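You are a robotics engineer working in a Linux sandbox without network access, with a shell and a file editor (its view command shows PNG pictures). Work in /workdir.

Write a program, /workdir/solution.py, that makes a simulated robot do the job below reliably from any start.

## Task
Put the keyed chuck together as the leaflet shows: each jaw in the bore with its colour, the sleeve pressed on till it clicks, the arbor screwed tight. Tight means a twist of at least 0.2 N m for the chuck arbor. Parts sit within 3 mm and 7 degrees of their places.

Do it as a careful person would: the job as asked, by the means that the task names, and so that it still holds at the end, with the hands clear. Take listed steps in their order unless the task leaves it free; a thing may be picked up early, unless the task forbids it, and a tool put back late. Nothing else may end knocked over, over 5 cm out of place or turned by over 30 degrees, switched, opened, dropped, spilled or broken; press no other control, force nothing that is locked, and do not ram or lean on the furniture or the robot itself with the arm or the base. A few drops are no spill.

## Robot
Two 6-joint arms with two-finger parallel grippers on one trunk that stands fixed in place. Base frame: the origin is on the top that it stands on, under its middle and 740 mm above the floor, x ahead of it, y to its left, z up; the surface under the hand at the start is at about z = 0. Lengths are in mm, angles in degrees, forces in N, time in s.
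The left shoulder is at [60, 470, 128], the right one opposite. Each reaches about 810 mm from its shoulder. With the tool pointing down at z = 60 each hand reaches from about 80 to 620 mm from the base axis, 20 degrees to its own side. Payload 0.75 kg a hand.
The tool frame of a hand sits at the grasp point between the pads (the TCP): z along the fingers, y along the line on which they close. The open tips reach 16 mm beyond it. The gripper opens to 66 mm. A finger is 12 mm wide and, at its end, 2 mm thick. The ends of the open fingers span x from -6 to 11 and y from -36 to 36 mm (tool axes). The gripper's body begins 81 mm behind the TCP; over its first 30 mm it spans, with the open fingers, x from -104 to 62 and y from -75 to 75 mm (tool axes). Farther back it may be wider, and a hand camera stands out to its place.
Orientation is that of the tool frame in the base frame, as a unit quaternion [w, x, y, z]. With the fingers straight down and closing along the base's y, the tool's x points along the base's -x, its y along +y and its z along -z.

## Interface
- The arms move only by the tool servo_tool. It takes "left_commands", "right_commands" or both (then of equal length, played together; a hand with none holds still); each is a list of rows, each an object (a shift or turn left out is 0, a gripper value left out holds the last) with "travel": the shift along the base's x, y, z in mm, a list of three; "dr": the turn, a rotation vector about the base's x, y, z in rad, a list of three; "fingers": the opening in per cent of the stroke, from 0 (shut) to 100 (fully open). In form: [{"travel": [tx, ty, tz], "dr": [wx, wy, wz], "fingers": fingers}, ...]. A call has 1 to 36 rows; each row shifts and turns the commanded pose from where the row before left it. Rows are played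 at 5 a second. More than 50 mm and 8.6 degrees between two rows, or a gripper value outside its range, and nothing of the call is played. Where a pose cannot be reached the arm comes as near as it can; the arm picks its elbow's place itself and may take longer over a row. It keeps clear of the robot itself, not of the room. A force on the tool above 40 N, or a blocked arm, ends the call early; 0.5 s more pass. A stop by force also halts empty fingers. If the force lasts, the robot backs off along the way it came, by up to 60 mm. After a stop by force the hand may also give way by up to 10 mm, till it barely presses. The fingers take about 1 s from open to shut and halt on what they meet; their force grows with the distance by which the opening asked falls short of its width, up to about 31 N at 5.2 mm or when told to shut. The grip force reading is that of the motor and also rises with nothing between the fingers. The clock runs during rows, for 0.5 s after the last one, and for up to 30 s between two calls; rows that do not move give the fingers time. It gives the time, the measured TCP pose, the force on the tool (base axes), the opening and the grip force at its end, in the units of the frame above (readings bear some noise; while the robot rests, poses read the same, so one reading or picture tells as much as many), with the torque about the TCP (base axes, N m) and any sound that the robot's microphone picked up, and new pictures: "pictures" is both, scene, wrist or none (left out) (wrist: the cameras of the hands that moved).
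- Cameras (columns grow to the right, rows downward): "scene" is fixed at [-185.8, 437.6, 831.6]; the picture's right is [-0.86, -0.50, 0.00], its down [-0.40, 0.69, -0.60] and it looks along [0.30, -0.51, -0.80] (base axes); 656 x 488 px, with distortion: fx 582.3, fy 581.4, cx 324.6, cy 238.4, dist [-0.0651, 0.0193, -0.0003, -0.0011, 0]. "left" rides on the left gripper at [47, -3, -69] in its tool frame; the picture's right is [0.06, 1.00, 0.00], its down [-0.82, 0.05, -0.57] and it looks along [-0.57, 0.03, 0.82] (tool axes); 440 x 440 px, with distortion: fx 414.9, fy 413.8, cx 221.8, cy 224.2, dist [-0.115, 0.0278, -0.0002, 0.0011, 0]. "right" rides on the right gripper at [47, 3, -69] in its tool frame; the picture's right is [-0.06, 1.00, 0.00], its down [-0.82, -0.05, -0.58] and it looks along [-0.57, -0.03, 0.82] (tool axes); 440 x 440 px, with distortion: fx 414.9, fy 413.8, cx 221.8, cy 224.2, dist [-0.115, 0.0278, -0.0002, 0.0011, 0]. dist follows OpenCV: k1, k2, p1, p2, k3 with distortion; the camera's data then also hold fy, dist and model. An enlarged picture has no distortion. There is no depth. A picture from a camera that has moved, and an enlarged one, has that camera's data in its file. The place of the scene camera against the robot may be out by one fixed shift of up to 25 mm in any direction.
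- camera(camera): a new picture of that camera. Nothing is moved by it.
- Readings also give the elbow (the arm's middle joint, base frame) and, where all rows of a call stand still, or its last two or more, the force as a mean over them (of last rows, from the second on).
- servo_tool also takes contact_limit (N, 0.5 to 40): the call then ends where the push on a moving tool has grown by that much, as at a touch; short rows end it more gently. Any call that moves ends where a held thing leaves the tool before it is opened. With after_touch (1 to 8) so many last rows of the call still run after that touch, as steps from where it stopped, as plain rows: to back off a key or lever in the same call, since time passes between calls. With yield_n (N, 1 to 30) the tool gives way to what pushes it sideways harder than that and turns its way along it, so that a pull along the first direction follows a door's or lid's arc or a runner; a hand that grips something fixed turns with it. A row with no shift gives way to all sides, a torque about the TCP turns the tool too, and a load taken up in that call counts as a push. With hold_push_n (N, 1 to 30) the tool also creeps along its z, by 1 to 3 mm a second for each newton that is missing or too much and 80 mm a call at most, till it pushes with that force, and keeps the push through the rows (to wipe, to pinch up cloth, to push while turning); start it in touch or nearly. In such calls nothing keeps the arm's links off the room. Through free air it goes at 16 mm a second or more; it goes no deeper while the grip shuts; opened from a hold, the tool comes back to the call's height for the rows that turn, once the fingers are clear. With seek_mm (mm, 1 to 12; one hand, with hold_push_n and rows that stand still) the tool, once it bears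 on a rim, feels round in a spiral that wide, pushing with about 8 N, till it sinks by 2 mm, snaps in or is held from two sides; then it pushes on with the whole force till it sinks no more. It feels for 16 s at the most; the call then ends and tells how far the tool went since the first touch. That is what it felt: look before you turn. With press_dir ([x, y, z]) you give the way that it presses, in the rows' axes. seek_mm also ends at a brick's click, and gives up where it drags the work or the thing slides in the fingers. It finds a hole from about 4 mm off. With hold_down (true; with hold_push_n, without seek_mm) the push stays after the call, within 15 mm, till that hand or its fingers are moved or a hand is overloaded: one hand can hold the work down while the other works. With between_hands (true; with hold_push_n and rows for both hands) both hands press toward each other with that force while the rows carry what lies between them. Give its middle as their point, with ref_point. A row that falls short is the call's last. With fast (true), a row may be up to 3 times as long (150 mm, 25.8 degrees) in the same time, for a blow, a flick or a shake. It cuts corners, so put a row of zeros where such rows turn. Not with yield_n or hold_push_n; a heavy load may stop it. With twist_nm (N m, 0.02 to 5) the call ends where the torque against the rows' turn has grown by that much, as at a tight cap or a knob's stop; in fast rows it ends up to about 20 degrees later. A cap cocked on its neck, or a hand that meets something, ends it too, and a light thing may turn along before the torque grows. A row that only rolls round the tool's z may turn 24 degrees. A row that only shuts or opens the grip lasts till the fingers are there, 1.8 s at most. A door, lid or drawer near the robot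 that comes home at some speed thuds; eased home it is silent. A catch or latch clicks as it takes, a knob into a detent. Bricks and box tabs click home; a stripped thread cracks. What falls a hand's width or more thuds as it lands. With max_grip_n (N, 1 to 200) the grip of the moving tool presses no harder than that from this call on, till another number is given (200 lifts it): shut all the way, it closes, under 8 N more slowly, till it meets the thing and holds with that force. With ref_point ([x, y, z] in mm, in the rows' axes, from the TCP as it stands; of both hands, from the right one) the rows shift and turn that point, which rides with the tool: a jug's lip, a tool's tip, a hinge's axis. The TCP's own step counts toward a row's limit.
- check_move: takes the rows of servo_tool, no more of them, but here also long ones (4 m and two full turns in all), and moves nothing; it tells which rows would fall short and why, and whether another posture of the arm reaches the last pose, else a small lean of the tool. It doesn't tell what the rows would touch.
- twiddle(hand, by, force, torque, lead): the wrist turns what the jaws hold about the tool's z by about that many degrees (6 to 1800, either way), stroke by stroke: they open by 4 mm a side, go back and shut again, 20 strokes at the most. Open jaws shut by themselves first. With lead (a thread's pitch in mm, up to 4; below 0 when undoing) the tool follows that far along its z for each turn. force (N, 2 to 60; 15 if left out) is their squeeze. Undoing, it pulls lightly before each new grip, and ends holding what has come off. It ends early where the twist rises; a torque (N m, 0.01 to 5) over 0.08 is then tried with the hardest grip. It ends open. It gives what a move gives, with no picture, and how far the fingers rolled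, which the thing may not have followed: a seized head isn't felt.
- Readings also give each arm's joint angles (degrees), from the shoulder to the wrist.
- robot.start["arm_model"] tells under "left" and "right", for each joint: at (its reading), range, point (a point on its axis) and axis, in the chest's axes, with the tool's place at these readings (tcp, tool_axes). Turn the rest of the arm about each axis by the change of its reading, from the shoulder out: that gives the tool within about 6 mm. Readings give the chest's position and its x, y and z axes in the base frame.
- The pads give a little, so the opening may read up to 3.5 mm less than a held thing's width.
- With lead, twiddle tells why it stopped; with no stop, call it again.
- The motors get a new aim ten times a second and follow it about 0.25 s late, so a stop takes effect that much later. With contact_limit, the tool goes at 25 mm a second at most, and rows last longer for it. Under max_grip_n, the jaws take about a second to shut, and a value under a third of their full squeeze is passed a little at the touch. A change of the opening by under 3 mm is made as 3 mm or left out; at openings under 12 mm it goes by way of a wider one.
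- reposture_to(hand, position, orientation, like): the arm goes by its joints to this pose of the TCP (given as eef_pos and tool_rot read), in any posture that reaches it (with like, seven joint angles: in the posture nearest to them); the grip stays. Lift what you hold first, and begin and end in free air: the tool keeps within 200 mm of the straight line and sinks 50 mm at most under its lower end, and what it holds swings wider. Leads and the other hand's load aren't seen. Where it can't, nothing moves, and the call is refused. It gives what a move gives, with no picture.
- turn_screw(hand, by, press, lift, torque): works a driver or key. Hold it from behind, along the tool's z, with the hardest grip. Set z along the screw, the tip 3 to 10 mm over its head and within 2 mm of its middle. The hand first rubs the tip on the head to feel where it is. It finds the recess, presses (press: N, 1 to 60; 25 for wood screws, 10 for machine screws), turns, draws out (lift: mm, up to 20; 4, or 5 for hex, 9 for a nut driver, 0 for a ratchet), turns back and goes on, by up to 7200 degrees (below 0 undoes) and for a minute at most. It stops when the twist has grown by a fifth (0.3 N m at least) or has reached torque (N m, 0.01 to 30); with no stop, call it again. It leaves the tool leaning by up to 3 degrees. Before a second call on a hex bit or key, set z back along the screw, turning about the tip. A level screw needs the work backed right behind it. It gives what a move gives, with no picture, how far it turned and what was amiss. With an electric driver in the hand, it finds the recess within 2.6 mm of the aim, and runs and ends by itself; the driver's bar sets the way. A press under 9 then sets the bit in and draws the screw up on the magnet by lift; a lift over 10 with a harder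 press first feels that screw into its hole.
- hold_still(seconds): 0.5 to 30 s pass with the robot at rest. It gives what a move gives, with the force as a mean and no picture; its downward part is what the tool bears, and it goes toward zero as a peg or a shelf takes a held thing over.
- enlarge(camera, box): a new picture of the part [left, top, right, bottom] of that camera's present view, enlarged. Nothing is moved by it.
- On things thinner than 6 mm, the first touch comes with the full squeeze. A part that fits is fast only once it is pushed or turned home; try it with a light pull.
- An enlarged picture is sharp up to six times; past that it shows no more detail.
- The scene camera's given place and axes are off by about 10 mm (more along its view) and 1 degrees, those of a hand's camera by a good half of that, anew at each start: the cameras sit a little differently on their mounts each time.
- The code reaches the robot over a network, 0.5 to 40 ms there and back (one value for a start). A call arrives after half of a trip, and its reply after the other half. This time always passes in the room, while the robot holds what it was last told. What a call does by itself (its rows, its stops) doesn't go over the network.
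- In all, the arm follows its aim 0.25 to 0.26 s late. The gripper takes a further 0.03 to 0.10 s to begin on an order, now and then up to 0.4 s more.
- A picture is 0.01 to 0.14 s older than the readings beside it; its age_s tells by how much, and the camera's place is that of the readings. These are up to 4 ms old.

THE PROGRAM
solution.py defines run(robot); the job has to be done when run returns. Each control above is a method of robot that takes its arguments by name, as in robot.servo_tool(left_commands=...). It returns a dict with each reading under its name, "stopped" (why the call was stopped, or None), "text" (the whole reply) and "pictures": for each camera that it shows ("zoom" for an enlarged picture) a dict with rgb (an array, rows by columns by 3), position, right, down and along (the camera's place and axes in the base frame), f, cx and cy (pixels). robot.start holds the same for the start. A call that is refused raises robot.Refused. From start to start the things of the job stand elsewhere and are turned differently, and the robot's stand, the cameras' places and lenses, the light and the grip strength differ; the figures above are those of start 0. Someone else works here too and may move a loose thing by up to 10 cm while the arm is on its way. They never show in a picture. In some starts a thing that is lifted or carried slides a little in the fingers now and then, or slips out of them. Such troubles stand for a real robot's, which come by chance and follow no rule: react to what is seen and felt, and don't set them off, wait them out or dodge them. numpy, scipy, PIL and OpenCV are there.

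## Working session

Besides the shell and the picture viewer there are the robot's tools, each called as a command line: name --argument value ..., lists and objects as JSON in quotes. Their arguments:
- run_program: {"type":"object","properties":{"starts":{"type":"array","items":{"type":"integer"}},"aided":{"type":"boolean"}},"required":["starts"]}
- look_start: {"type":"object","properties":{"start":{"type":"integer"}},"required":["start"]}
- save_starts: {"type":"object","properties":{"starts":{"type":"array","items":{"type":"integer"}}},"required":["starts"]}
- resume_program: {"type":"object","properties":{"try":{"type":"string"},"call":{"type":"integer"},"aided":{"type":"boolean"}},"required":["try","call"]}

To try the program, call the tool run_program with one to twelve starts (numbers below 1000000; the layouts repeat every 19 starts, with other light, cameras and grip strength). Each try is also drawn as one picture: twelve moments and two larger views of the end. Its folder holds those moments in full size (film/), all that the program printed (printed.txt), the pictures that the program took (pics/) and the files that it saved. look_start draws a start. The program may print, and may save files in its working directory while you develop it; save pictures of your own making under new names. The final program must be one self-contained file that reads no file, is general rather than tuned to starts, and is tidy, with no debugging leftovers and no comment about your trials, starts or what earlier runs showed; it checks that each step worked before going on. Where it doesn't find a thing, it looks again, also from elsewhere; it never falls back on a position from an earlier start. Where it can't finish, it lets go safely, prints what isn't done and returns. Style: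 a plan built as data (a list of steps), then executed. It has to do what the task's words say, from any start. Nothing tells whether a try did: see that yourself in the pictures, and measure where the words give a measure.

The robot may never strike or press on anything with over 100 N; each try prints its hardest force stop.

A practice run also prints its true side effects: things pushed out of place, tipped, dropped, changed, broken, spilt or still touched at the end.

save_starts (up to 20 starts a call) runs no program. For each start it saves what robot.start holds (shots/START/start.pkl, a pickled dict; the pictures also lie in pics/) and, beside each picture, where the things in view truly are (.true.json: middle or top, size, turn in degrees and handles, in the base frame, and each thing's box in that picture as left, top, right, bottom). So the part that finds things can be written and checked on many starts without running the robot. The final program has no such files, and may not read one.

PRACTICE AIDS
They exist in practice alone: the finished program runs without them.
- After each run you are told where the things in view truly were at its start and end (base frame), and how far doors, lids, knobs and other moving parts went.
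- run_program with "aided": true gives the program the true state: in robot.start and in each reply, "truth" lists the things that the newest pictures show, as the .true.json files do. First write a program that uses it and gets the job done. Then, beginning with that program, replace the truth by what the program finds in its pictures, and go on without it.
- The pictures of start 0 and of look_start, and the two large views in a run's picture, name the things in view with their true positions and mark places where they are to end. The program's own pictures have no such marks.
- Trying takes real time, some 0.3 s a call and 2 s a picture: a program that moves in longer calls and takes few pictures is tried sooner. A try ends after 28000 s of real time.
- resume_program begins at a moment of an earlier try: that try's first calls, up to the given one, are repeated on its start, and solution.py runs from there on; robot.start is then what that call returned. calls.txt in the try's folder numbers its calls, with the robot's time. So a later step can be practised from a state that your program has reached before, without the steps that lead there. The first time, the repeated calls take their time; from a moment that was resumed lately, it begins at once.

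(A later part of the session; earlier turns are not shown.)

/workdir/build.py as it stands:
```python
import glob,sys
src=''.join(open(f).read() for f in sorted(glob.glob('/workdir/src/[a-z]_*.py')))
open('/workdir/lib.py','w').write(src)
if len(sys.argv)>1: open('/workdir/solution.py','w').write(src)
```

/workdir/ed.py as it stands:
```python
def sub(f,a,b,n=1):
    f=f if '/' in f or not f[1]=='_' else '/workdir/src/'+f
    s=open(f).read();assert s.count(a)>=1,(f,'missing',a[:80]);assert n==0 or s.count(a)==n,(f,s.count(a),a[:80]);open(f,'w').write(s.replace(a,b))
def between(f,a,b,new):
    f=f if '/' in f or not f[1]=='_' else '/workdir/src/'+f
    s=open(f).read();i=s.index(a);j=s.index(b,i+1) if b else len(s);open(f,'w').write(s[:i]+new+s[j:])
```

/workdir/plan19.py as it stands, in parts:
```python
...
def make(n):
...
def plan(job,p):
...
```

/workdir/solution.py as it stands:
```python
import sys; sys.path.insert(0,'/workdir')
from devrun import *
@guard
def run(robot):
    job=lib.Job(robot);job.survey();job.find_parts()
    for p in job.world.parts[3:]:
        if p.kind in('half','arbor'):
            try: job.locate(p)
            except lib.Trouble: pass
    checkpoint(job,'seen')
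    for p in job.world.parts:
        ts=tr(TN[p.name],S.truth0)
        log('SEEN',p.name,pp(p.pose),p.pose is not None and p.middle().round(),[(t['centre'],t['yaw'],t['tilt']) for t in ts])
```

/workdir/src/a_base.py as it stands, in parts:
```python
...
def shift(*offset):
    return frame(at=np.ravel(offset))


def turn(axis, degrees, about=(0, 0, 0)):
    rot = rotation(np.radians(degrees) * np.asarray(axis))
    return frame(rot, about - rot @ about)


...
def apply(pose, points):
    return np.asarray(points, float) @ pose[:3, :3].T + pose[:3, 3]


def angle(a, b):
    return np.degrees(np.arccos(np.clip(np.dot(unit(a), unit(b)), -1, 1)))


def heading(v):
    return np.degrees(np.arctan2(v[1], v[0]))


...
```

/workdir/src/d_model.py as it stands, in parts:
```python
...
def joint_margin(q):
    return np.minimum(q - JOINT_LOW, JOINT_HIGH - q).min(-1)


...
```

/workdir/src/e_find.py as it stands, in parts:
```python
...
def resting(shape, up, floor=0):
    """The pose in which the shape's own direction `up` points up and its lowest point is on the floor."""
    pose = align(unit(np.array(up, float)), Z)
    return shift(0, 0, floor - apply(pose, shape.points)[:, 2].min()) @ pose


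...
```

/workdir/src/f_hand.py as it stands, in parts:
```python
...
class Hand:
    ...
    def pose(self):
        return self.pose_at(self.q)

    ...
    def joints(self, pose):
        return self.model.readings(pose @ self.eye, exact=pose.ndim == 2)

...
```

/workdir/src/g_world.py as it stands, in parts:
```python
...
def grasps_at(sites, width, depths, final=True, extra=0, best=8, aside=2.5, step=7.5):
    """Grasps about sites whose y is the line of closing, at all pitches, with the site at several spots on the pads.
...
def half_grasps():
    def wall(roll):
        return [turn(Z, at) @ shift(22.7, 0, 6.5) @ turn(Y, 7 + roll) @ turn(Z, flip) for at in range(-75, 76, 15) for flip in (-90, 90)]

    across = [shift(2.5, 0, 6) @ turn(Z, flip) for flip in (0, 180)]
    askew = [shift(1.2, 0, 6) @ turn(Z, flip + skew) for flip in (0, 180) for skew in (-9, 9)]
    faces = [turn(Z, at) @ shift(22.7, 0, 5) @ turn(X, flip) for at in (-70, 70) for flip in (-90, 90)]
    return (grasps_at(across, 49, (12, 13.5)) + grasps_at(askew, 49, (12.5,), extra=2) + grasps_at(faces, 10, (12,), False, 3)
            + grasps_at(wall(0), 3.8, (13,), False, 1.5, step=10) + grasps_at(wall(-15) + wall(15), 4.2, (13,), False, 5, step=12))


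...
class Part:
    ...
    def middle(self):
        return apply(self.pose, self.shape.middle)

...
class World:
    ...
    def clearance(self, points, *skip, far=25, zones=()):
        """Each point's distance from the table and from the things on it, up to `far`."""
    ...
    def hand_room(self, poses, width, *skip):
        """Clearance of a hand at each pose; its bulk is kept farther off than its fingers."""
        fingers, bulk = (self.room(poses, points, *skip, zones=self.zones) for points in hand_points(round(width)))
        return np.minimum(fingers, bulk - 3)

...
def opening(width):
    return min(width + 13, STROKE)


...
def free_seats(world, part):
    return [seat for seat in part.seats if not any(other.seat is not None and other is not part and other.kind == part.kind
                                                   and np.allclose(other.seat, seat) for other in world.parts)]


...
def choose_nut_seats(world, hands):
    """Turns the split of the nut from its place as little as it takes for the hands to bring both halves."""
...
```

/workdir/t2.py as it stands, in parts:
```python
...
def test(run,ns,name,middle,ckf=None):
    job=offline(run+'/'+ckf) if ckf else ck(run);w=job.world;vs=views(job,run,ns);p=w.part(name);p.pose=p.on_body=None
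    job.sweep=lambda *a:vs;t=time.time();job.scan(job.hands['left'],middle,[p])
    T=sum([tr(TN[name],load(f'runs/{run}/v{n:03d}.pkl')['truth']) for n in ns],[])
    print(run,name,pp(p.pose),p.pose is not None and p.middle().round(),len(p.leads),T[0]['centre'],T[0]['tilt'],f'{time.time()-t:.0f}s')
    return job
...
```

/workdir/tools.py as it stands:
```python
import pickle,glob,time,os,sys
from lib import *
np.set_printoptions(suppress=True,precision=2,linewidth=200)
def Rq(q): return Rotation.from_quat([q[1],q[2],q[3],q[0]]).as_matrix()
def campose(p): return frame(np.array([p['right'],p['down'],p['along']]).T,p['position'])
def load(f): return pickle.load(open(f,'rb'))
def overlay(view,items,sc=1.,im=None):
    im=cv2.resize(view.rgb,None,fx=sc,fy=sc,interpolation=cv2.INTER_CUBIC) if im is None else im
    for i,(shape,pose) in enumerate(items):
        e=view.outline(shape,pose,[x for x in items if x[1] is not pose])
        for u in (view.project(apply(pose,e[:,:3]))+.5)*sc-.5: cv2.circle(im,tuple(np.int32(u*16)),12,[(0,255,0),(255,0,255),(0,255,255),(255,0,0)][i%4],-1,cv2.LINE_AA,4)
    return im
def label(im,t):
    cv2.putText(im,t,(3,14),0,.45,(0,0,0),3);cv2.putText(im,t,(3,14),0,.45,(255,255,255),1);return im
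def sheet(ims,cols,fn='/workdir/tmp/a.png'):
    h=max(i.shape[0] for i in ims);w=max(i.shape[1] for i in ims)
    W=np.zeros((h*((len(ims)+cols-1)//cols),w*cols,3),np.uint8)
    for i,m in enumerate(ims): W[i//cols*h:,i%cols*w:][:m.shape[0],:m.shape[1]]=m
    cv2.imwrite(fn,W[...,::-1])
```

```bash
cd /workdir && cat > t3.py <<'E'
from plan19 import *
for n in(10,12):
    job=make(n);w=job.world
    for p in w.parts[:4]: p.seat=p.on_body=free_seats(w,p)[0];p.pose=w.body@p.seat
    p=w.parts[4];h=job.hands['left'];print(pp(p.pose),pp(w.fixed['left board'][1]))
    G=p.pose@np.array([g.pose for g in p.grasps]);q=h.joints(G);m=joint_margin(q);ok=np.flatnonzero((G[:,2,2]<-.5)&(m>-1.5))
    R=np.array([w.hand_room(G[k:k+1],opening(p.grasps[k].width),p)[0] for k in ok]);B=G[ok]@shift(0,0,-30);mb=joint_margin(h.joints(B))
    for i in np.argsort(-np.minimum(np.minimum(R,m[ok]),mb))[:8]:
        k=ok[i];print(p.grasps[k].width,p.grasps[k].site.round(),gp(G[k]),f'room{R[i]:.1f} m{m[k]:.1f} mb{mb[i]:.1f}',q[k].round(),w.hand_room(B[i:i+1],opening(p.grasps[k].width),p).round(1))
E
python t3.py
```

```text
[ 30.9 109.6  24.4] t90@139 x-132 [146.4 159.3   0. ] t0@0 x-99
4.2 [  6. -22.   6.] [ 44.5 132.7  26.3] lean33@15 y58 room-0.1 m-0.7 mb2.1 [ 75.  12. 125.  38.  53.   5.] [22.]
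3.8 [  6. -22.   6.] [ 47.1 128.4  25.4] lean44@-19 y41 room-0.9 m-0.2 mb2.1 [ 75.  26. 106.  30.  78.  -4.] [6.9]
10 [  8. -21.   5.] [ 44.4 132.8  23. ] lean46@49 y139 room-0.9 m2.2 mb6.8 [ 72.   7. 143.  80.  38.  43.] [15.8]
10 [  8. -21.   5.] [ 44.4 132.8  23. ] lean46@49 y-41 room-0.9 m1.4 mb5.9 [  73.    6.  143.   81.   38. -137.] [20.1]
3.8 [  6. -22.   6.] [ 45.9 130.2  26.1] lean36@-8 y41 room-0.4 m-1.0 mb1.4 [ 75.  20. 114.  30.  67.  -3.] [21.9]
4.2 [  6. -22.   6.] [ 46.3 131.1  25.5] lean33@15 y58 room-1.0 m-0.5 mb2.3 [ 75.  12. 124.  37.  53.   5.] [22.]
3.8 [  6. -22.   6.] [ 47.  128.2  25.1] lean36@-8 y41 room-1.4 m-0.9 mb1.5 [ 75.  20. 113.  30.  67.  -3.] [20.8]
3.8 [ 11. -20.   6.] [ 41.1 135.1  19.3] lean41@49 y-140 room-1.9 m-1.4 mb2.6 [ 76.   5. 143.  74.  33. 135.] [13.9]
[ 84.9 171.3   9.3] t180@-19 x-23 [171.4 192.6   0. ] t0@0 x-83
4.2 [ 6. 22.  6.] [ 84.6 146.6  15.6] lean25@-25 y-98 room-6.2 m1.5 mb3.0 [  73.   17.  115.   25.   67. -125.] [15.8]
4.2 [ 6. 22.  6.] [ 87.2 146.4  14.7] lean37@-19 y-98 room-6.3 m7.0 mb9.0 [  67.   22.  112.   33.   74. -133.] [12.5]
4.2 [ 6. 22.  6.] [ 84.6 146.6  15.6] lean25@-25 y82 room-6.3 m2.0 mb3.5 [ 72.  17. 115.  24.  66.  55.] [15.8]
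4.2 [ 6. 22.  6.] [ 87.2 146.4  14.7] lean37@-19 y82 room-6.5 m7.5 mb9.4 [ 67.  22. 112.  32.  73.  47.] [12.5]
3.8 [ 6. 22.  6.] [ 84.1 150.1  15.8] lean21@11 y-98 room-6.6 m3.0 mb4.9 [  72.    8.  126.   32.   51. -137.] [16.9]
3.8 [ 6. 22.  6.] [ 84.1 150.1  15.8] lean21@11 y82 room-6.8 m3.5 mb5.5 [ 71.   9. 126.  31.  50.  43.] [16.9]
3.8 [ 6. 22.  6.] [ 86.3 149.7  15.3] lean31@4 y-98 room-6.9 m8.1 mb10.5 [  66.   13.  123.   38.   59. -146.] [14.5]
3.8 [ 6. 22.  6.] [ 86.3 149.7  15.3] lean31@4 y82 room-7.1 m8.6 mb11.0 [ 66.  13. 123.  38.  58.  34.] [14.5]
```

```bash
cd /workdir && python - <<'E'
from ed import *
sub('g_world.py','for at in (-70, 70) for flip','for at in (-76, 76) for flip')
sub('g_world.py','grasps_at(faces, 10, (12,), False, 3)','grasps_at(faces, 10, (12, 14), False, 3)')
E
python build.py; cat > t3.py <<'E'
from plan19 import *
rng=np.random.default_rng(int(sys.argv[1]));kind=sys.argv[2]
for i in range(int(sys.argv[3])):
    n=int(rng.choice([0,1,2,3,4,5,6,7,8,9,10,11,14,15,16,17,18]));job=make(n);w=job.world
    p=rng.choice([q for q in w.parts if q.kind==kind])
    for q in w.parts[:w.parts.index(p)]: q.seat=q.on_body=free_seats(w,q)[0];q.pose=w.body@q.seat
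    if kind=='half' and p.name[0]=='f': choose_nut_seats(w,job.hands)
    ups={'jaw':[X],'half':[Z,-Z,-X],'sleeve':[Z,X,-Z],'ring':[Z,-Z],'arbor':[X]}[kind];up=ups[rng.integers(len(ups))]
    p.pose=None
    while p.pose is None:
        xy=np.r_[rng.uniform(70,260),lib.SIDES[p.side]*rng.uniform(-60,330)]
        for fl in(0,9,19.9):
            P=turn(Z,rng.uniform(0,360))@resting(p.shape,up,fl);P=shift(*xy-apply(P,p.shape.middle)[:2],0)@P;c=w.clearance(apply(P,p.shape.points),p)
            low=apply(P,p.shape.points)[:,2]<fl+1
            if abs(c.min())<.3 and np.median(c[low])<1.2: p.pose=P
    d=f'{n} {p.name[:6]} {p.middle().round()} t{angle(p.pose[:3,2],Z):.0f}@{heading(p.pose[:3,2]):.0f} body{w.body[:2,3].round()}';t=time.time()
    print(d,plan(job,p)[0],f'{time.time()-t:.0f}s',flush=True)
E
export OMP_NUM_THREADS=1; python plan19.py half 10 & python t3.py 1 jaw 14; wait
```

```text
10 | nut0 | fir 9l w49 r2.5 l7>8 | sec 31l w10 r2.6 l47 REST t90, 15l w4 r12.9 l15 REST t90, 6l w49 r11.2 l53>38
8 yellow [251.  -4.   4.] t90@162 body[147.  42.] 29l w10 r2.3 l0 REST t90, 12l w9 r0.6 l45>59 39s
4 blue j [148. 154.  13.] t90@91 body[236.  -7.] 19l w10 r0.6 l45 REST t0, 1l w9 r19.4 l8>6 36s
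15 red ja [220.  58.   4.] t90@-17 body[131.  -5.] 27l w10 r2.3 l0 REST t90, 13l w9 r0.7 l38>60 33s
17 red ja [253. 223.   4.] t90@15 body[146. -26.] 18l w10 r1.7 l45 REST t0, 1l w9 r19.4 l8>21 24s
5 blue j [168. -15.  24.] t90@41 body[177.  36.] 36r w10 r5.9 l20 REST t90, 23r w10 r1.7 l45 REST t0, 7l w9 r19.1 l45>32 62s
15 blue j [167. 234.  13.] t90@115 body[131.  -5.] 38l w10 r2.3 l0 REST t90, 24l w10 r1.7 l45 REST t0, 8l w9 r14.3 l53>39 58s
14 blue j [106. 253.  13.] t90@-151 body[185.  10.] 27l w10 r2.0 l15 REST t90, 11l w9 r0.7 l38>65 30s
11 blue j [237. 124.   4.] t90@-81 body[179.  43.] 30l w10 r2.3 l0 REST t90, 16l w9 r0.7 l45>49 71s
4 blue j [229.  50.  24.] t90@110 body[236.  -7.] 9l w9 r4.0 l42>63 3s
18 blue j [ 75. 203.  13.] t90@118 body[144.  24.] 41l w10 r1.8 l30 REST t90, 23l w10 r1.7 l45 REST t0, 7l w9 r19.8 l45>32 58s
1 yellow [117. 240.  13.] t90@119 body[128.   9.] 41l w10 r2.0 l15 REST t90, 25l w10 r1.8 l30 REST t0, 9l w9 r21.2 l30>33 61s
15 blue j [101.  86.   4.] t90@-66 body[131.  -5.] NONE 500003 1s
9 yellow [71. 42.  4.] t90@-28 body[168.  23.] NONE 500003 1s
15 yellow [224.  73.   4.] t90@16 body[131.  -5.] 27l w10 r2.3 l0 REST t90, 13l w9 r0.7 l38>58 38s
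```

```bash
cd /workdir && ls && wc -l src/*.py && cat full.py devrun.py && cat s o
```

```text
__pycache__
an1.py
an10.py
an11.py
an12.py
an13.py
an14.py
an15.py
an16.py
an17.py
an18.py
an19.py
an2.py
an20.py
an3.py
an4.py
an5.py
an6.py
an7.py
an8.py
an9.py
build.py
dev.py
devrun.py
ed.py
full.py
geo1.py
geo2.py
geo3.py
geo4.py
geo5.py
geo6.py
held.py
lib.py
mont.py
o
off.py
pics
plan19.py
pp
rescan.py
runs
s
sends.py
shots
show.py
solution.py
src
start0
survey.py
t.py
t2.py
t3.py
tmp
tools.py
    92 src/a_base.py
   242 src/b_shapes.py
   284 src/c_vision.py
   153 src/d_model.py
   119 src/e_find.py
   178 src/f_hand.py
   409 src/g_world.py
   655 src/h_job.py
  2132 total
import sys; sys.path.insert(0,'/workdir')
from devrun import *
@guard
def run(robot): lib.run(robot)
"dev wrapper: tracing, overlays, checkpoints"
import sys,os,time,pickle,traceback,re
sys.path.insert(0,'/workdir')
import lib
from tools import *
T0=time.time()
class S: f=None;calls=0;nv=0;robot=None;truth=None;clock=0;job=None;cpu=0
def log(*a):
    print(f'[{S.calls} {S.clock:.0f}s]',*[f'{x:.2f}' if isinstance(x,float) else x for x in a],file=S.f,flush=True)
class Tap:
    def __init__(s,robot): s.r=robot;s.start=robot.start;s.Refused=robot.Refused
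    def __getattr__(s,k):
        f=getattr(s.r,k)
        def g(**kw):
            r=f(**kw);S.calls+=1;S.clock=r.get('clock',S.clock)
            if r.get('truth'): S.truth=r['truth']
            if k not in('camera','enlarge'):
                x=[l[:260] for l in r['text'].split('\n') if not re.match('(left_|right_|chest|clock|right joints|left joints|stops so far|stopped in)',l)]
                if x or r['stopped']: log('  !!',r['stopped'] or '',*x)
            return r
        return g
def tr(name,truth=None): return [t for t in (truth or S.truth or []) if name in t['name']]
def pp(p): return f'{p[:3,3].round(1)} t{angle(p[:3,2],Z):.0f}@{heading(p[:3,2]):.0f} x{heading(p[:3,0]):.0f}' if p is not None else 'None'
def gp(p): return f'{p[:3,3].round(1)} lean{angle(p[:3,2],-Z):.0f}@{heading(-p[:3,2]):.0f} y{heading(p[:3,1]):.0f}'
def tb(t):
    b=tr('chuck body')
    if not b: return str(t['centre'])
    return f"{apply(turn(Z,-b[0]['yaw']),np.array(t['centre'])-np.r_[b[0]['centre'][:2],0]).round(1)} y{wrap(t['yaw']-b[0]['yaw']):.0f} t{t.get('tilt',0):.0f}"
def wrapm(cls,name,after=None,before=None):
    f=getattr(cls,name)
    def g(*a,**k):
        if before: before(*a,**k)
        r=f(*a,**k)
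        if after: after(r,*a,**k)
        return r
    setattr(cls,name,g)
def nm(shape):
    for n in('BODY','HALF','SLEEVE','RING','ARBOR','LEAFLET','JAW_BOARD','SLEEVE_BOARD'):
        v=getattr(lib,n)
        if v.reach==shape.reach and len(v.curves)==len(shape.curves): return n
    return 'JAW' if shape.skin else 'FING'
def keep(view,*a,**k):
    S.nv+=1;view.n=S.nv;view.call=S.calls
    pickle.dump(dict(pic=view.picture,q=view.q,hand=view.hand.name,width=view.width,pose=view.pose,grip=view.grip,truth=S.truth,call=S.calls),open(f'v{S.nv:03d}.pkl','wb'))
FITS=[];SENDS=[]
def fitted(m,views,shape,pose,*a,**k):
    who=sys._getframe(2).f_code.co_name
    if who.startswith('find') or who[0]=='<' or who=='scan': return
    note(m,views,shape,pose,who)
def note(m,views,shape,pose,who):
    d=apply(m.pose,shape.middle)-apply(pose,shape.middle)
    log(f'   fit {who} {nm(shape)} v{[v.n for v in views]} sh{m.share:.2f} p{m.paint:.2f} n{m.count} d{d.round(1)} r{np.degrees(rotvec(m.pose@inv(pose))).round(1)}')
    for v in views: FITS.append((v.n,nm(shape),inv(v.pose)@m.pose,who))
    pickle.dump(FITS,open('fits.pkl','wb'))
def found(ms,chart,shape,poses,covers,merit,*a,**k):
    views=chart.views
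    log('   found',nm(shape),*[f'{merit(m):.2f} {apply(m.pose,shape.middle).round()} t{angle(m.pose[:3,2],Z):.0f};' for m in ms[:3]])
    if ms:
        for v in views: FITS.append((v.n,nm(shape),inv(v.pose)@ms[0].pose,'find'))
        pickle.dump(FITS,open('fits.pkl','wb'))
def install():
    wrapm(lib.Hand,'look',keep);wrapm(lib,'fit',fitted);wrapm(lib,'find_part',found)
    wrapm(lib,'find_flat',lambda m,views,shape,*a:log('flat',nm(shape),m.share,pp(m.pose)))
    wrapm(lib,'find_fingers',lambda r,p,mount,w:log('fingers',r[1],step_of(r[0]@inv(mount))*[57,57,57,1,1,1]))
    wrapm(lib,'find_body',lambda m,v,*a:log('   find_body',v.n,m and f'{m.share:.2f} {pp(m.pose)}'))
    wrapm(lib.Calibration,'surprise',lambda r,*a:log('   surprise',r) if r>4 else 0)
    wrapm(lib.Calibration,'new_place',lambda r,c,p:log('   new place',r,pp(p)))
    def b(h,pose,point=(0,0,10),*a,**k): S.m0=h.miss(pose,point);S.c0=S.calls
    wrapm(lib.Hand,'settle',lambda r,h,pose,point=(0,0,10),*a,**k:log('   settle',S.m0.round(1),'->',h.miss(pose,point).round(1),f'{gap(pose,h.pose)[1]:.1f}deg in',S.calls-S.c0),b)
    wrapm(lib.Hand,'squeeze',lambda r,h,f:log('   squeezed',h.width,h.reply[h.name+'_grip_force'],gp(h.pose),'q',h.q.round()))
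    for n in [n for n in vars(lib.Job) if n[0]!='_' and n not in('go','park','look_at','overviews','see_body','see_hold','find_leaflet','update','withdraw','nearer_hand','sweep','body_covers','sight_body','aim','present','approach','examine','slide_in')]:
        wrapm(lib.Job,n,None,lambda j,*a,n=n,**k:log(n,*[getattr(x,'name','') for x in a],f'cpu{time.process_time():.0f}'))
    def sb(h,commands,*a,**k): S.q0=h.q.copy();S.u0=h.slack.copy()
    def sa(r,h,commands,*a,**k):
        if len(commands):
            SENDS.append(dict(h=h.name,q0=S.q0,u0=S.u0,cmd=np.array(commands),q=h.q.copy(),ok=r,who=sys._getframe(3).f_code.co_name,call=S.calls,J=np.delete(h.reply[h.name+'_joint angles'],2),P=lib.read_pose(h.reply,h.name),F=h.reply[h.name+'_contact_force'],T=h.reply[h.name+'_ft_torque']));pickle.dump(SENDS,open('sends.pkl','wb'))
    wrapm(lib.Hand,'send',sa,sb)
    wrapm(lib.Job,'slide_in',lambda r,j,h,near,home,f,*a:log('   slide_in',r,h.miss(home,h.hold[:3,3]).round(1),f'{gap(home,h.pose)[1]:.1f}deg'))
    def T(self,*a): Exception.__init__(self,*a);log('TROUBLE',*a)
    lib.Trouble.__init__=T
    def stepwrap(step):
        def action(job,*a):
            log('STEP',step.name,f'real{time.time()-T0:.0f}');checkpoint(job,str(S.calls));getattr(job,step.action.__name__)(*a)
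        return step._replace(action=action)
    lib.PLAN[:]=[stepwrap(s) for s in lib.PLAN]
    def mv(m,w,hs,part): log('   MOVE',f'{m.cost:.1f}',m.hand.name,gp(m.grip),'w',m.grasp.width,'rest',pp(m.rest),'from',pp(part.pose))
    wrapm(lib,'best_move',mv)
    wrapm(lib,'choose_nut_seats',lambda r,w,h:log('   nut yaw',heading(w.halves()[0].seats[0][:3,0])))
    wrapm(lib,'best_orbit',lambda r,w,hs,c,*a:log('   orbit',r[0].name,gp(c@r[1][0]),'..',gp(c@r[1][-1])))
    wrapm(lib.Job,'inspect',lambda r,j,*ps:[log('   ASTRAY',p.name,*map(float,p.astray()),pp(p.on_body),'true',*[tb(t) for t in tr(TN[p.name])]) for p in ps])
    wrapm(lib.Job,'press',lambda r,*a:log('   pressed',r))
    wrapm(lib.Job,'screw',lambda r,*a:log('   screwed',r))
    wrapm(lib.Job,'__init__',lambda r,j,*a:setattr(S,'job',j))
def begin(robot):
    S.f=open('out.txt','w');S.truth=S.truth0=robot.start.get('truth');install();S.robot=Tap(robot);return S.robot
class P(pickle.Pickler):
    def persistent_id(s,o):
        if o is S.robot: return 'robot'
        for n in('BODY','HALF','SLEEVE','RING','ARBOR','LEAFLET','JAW_BOARD','SLEEVE_BOARD'):
            if o is getattr(lib,n): return n
    def reducer_override(s,o):
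        if isinstance(o,lib.View): return mkview,({k:v for k,v in vars(o).items() if k not in('tone','facing','paints','hand')},),{'hand':o.hand}
        if isinstance(o,lib.Lathe): return lib.Lathe,(o.profile,o.cut)
        return NotImplemented
def mkview(d):
    v=lib.View(d['picture'],d['pose']);v.__dict__.update(d);return v
class AnyGrasp:
    def __new__(c,*a): return lib.Grasp(*a) if len(a)==len(lib.Grasp._fields) else lib.Grasp(*[None]*len(lib.Grasp._fields))
class U(pickle.Unpickler):
    def find_class(s,m,n):
        if n=='Grasp': return AnyGrasp
        return super().find_class(m,n)
    def persistent_load(s,p): return S.robot if p=='robot' else getattr(lib,p)
def checkpoint(job,name):
    for vs in job.overview.values():
        for v in vs: v.__dict__.pop('facing',0);v.__dict__.pop('paints',0)
    P(open(f'ck_{name}.pkl','wb')).dump((job,S.calls,S.nv));log('CHECKPOINT',name)
def restore(path):
    job,S.calls,S.nv=U(open('/workdir/runs/'+path,'rb')).load()
    for old,new in zip(job.world.parts,lib.make_parts()):
        for k in('shape','grasps','way','force','spins','play','push','short'): setattr(old,k,getattr(new,k))
        for k,v in vars(new).items(): old.__dict__.setdefault(k,v)
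    for h in job.hands.values(): h.read(S.robot.start)
    S.job=job
    return job
TN={'red jaw':'red chuck jaw','yellow jaw':'yellow chuck jaw','blue jaw':'blue chuck jaw','first nut half':'split nut half','second nut half':'split nut half','sleeve':'knurled sleeve','back ring':'back ring','arbor':'chuck arbor'}
def seed(job,truth):
    "rough poses from the truth"
    for p in job.world.parts:
        t=tr(TN[p.name],truth)[-1 if 'second' in p.name else 0]
        b=tr('jaw board' if p.side=='left' else 'sleeve board',truth)[0];off=job.world.fixed[p.side+' board'][1][:2,3]-b['centre'][:2]
        R=turn(Z,t['yaw'])@turn(X,t['tilt'])
        p.pose=shift(np.r_[off,0]+t['centre'])@R@shift(-p.shape.middle)
def guard(f):
    def run(robot):
        try: f(begin(robot))
        except Exception:
            log(traceback.format_exc());print(traceback.format_exc()[-120:])
            if S.job: checkpoint(S.job,'fail')
        log('end real',time.time()-T0,'cpu',time.process_time())
    return run

def resume(path,robot):
    job=restore(path);J=lib.Job;lib.Job=lambda r:job
    for n,v in vars(J).items():
        if n[0]!='_': setattr(lib.Job,n,v)
    lib.run(robot)
#!/bin/bash
# s RUN : key lines
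for d in runs/$1*; do echo "== $d"; grep -n "${2:-STEP\|TROUBLE\|MOVE\|ASTRAY\|!!\|orbit\|nut yaw\|pressed\|screwed\|slide_in\|end real\|Error}" $d/out.txt | cut -c1-${W:-200}; done
#!/bin/bash
# o [run prefix] : log without routine body fits
d=$(ls -d runs/${1:-*}* | tail -1); echo $d; grep -v 'fit see_body.*sh0.[5-9]\|fit find_board' $d/out.txt | cut -c1-${W:-220}
```

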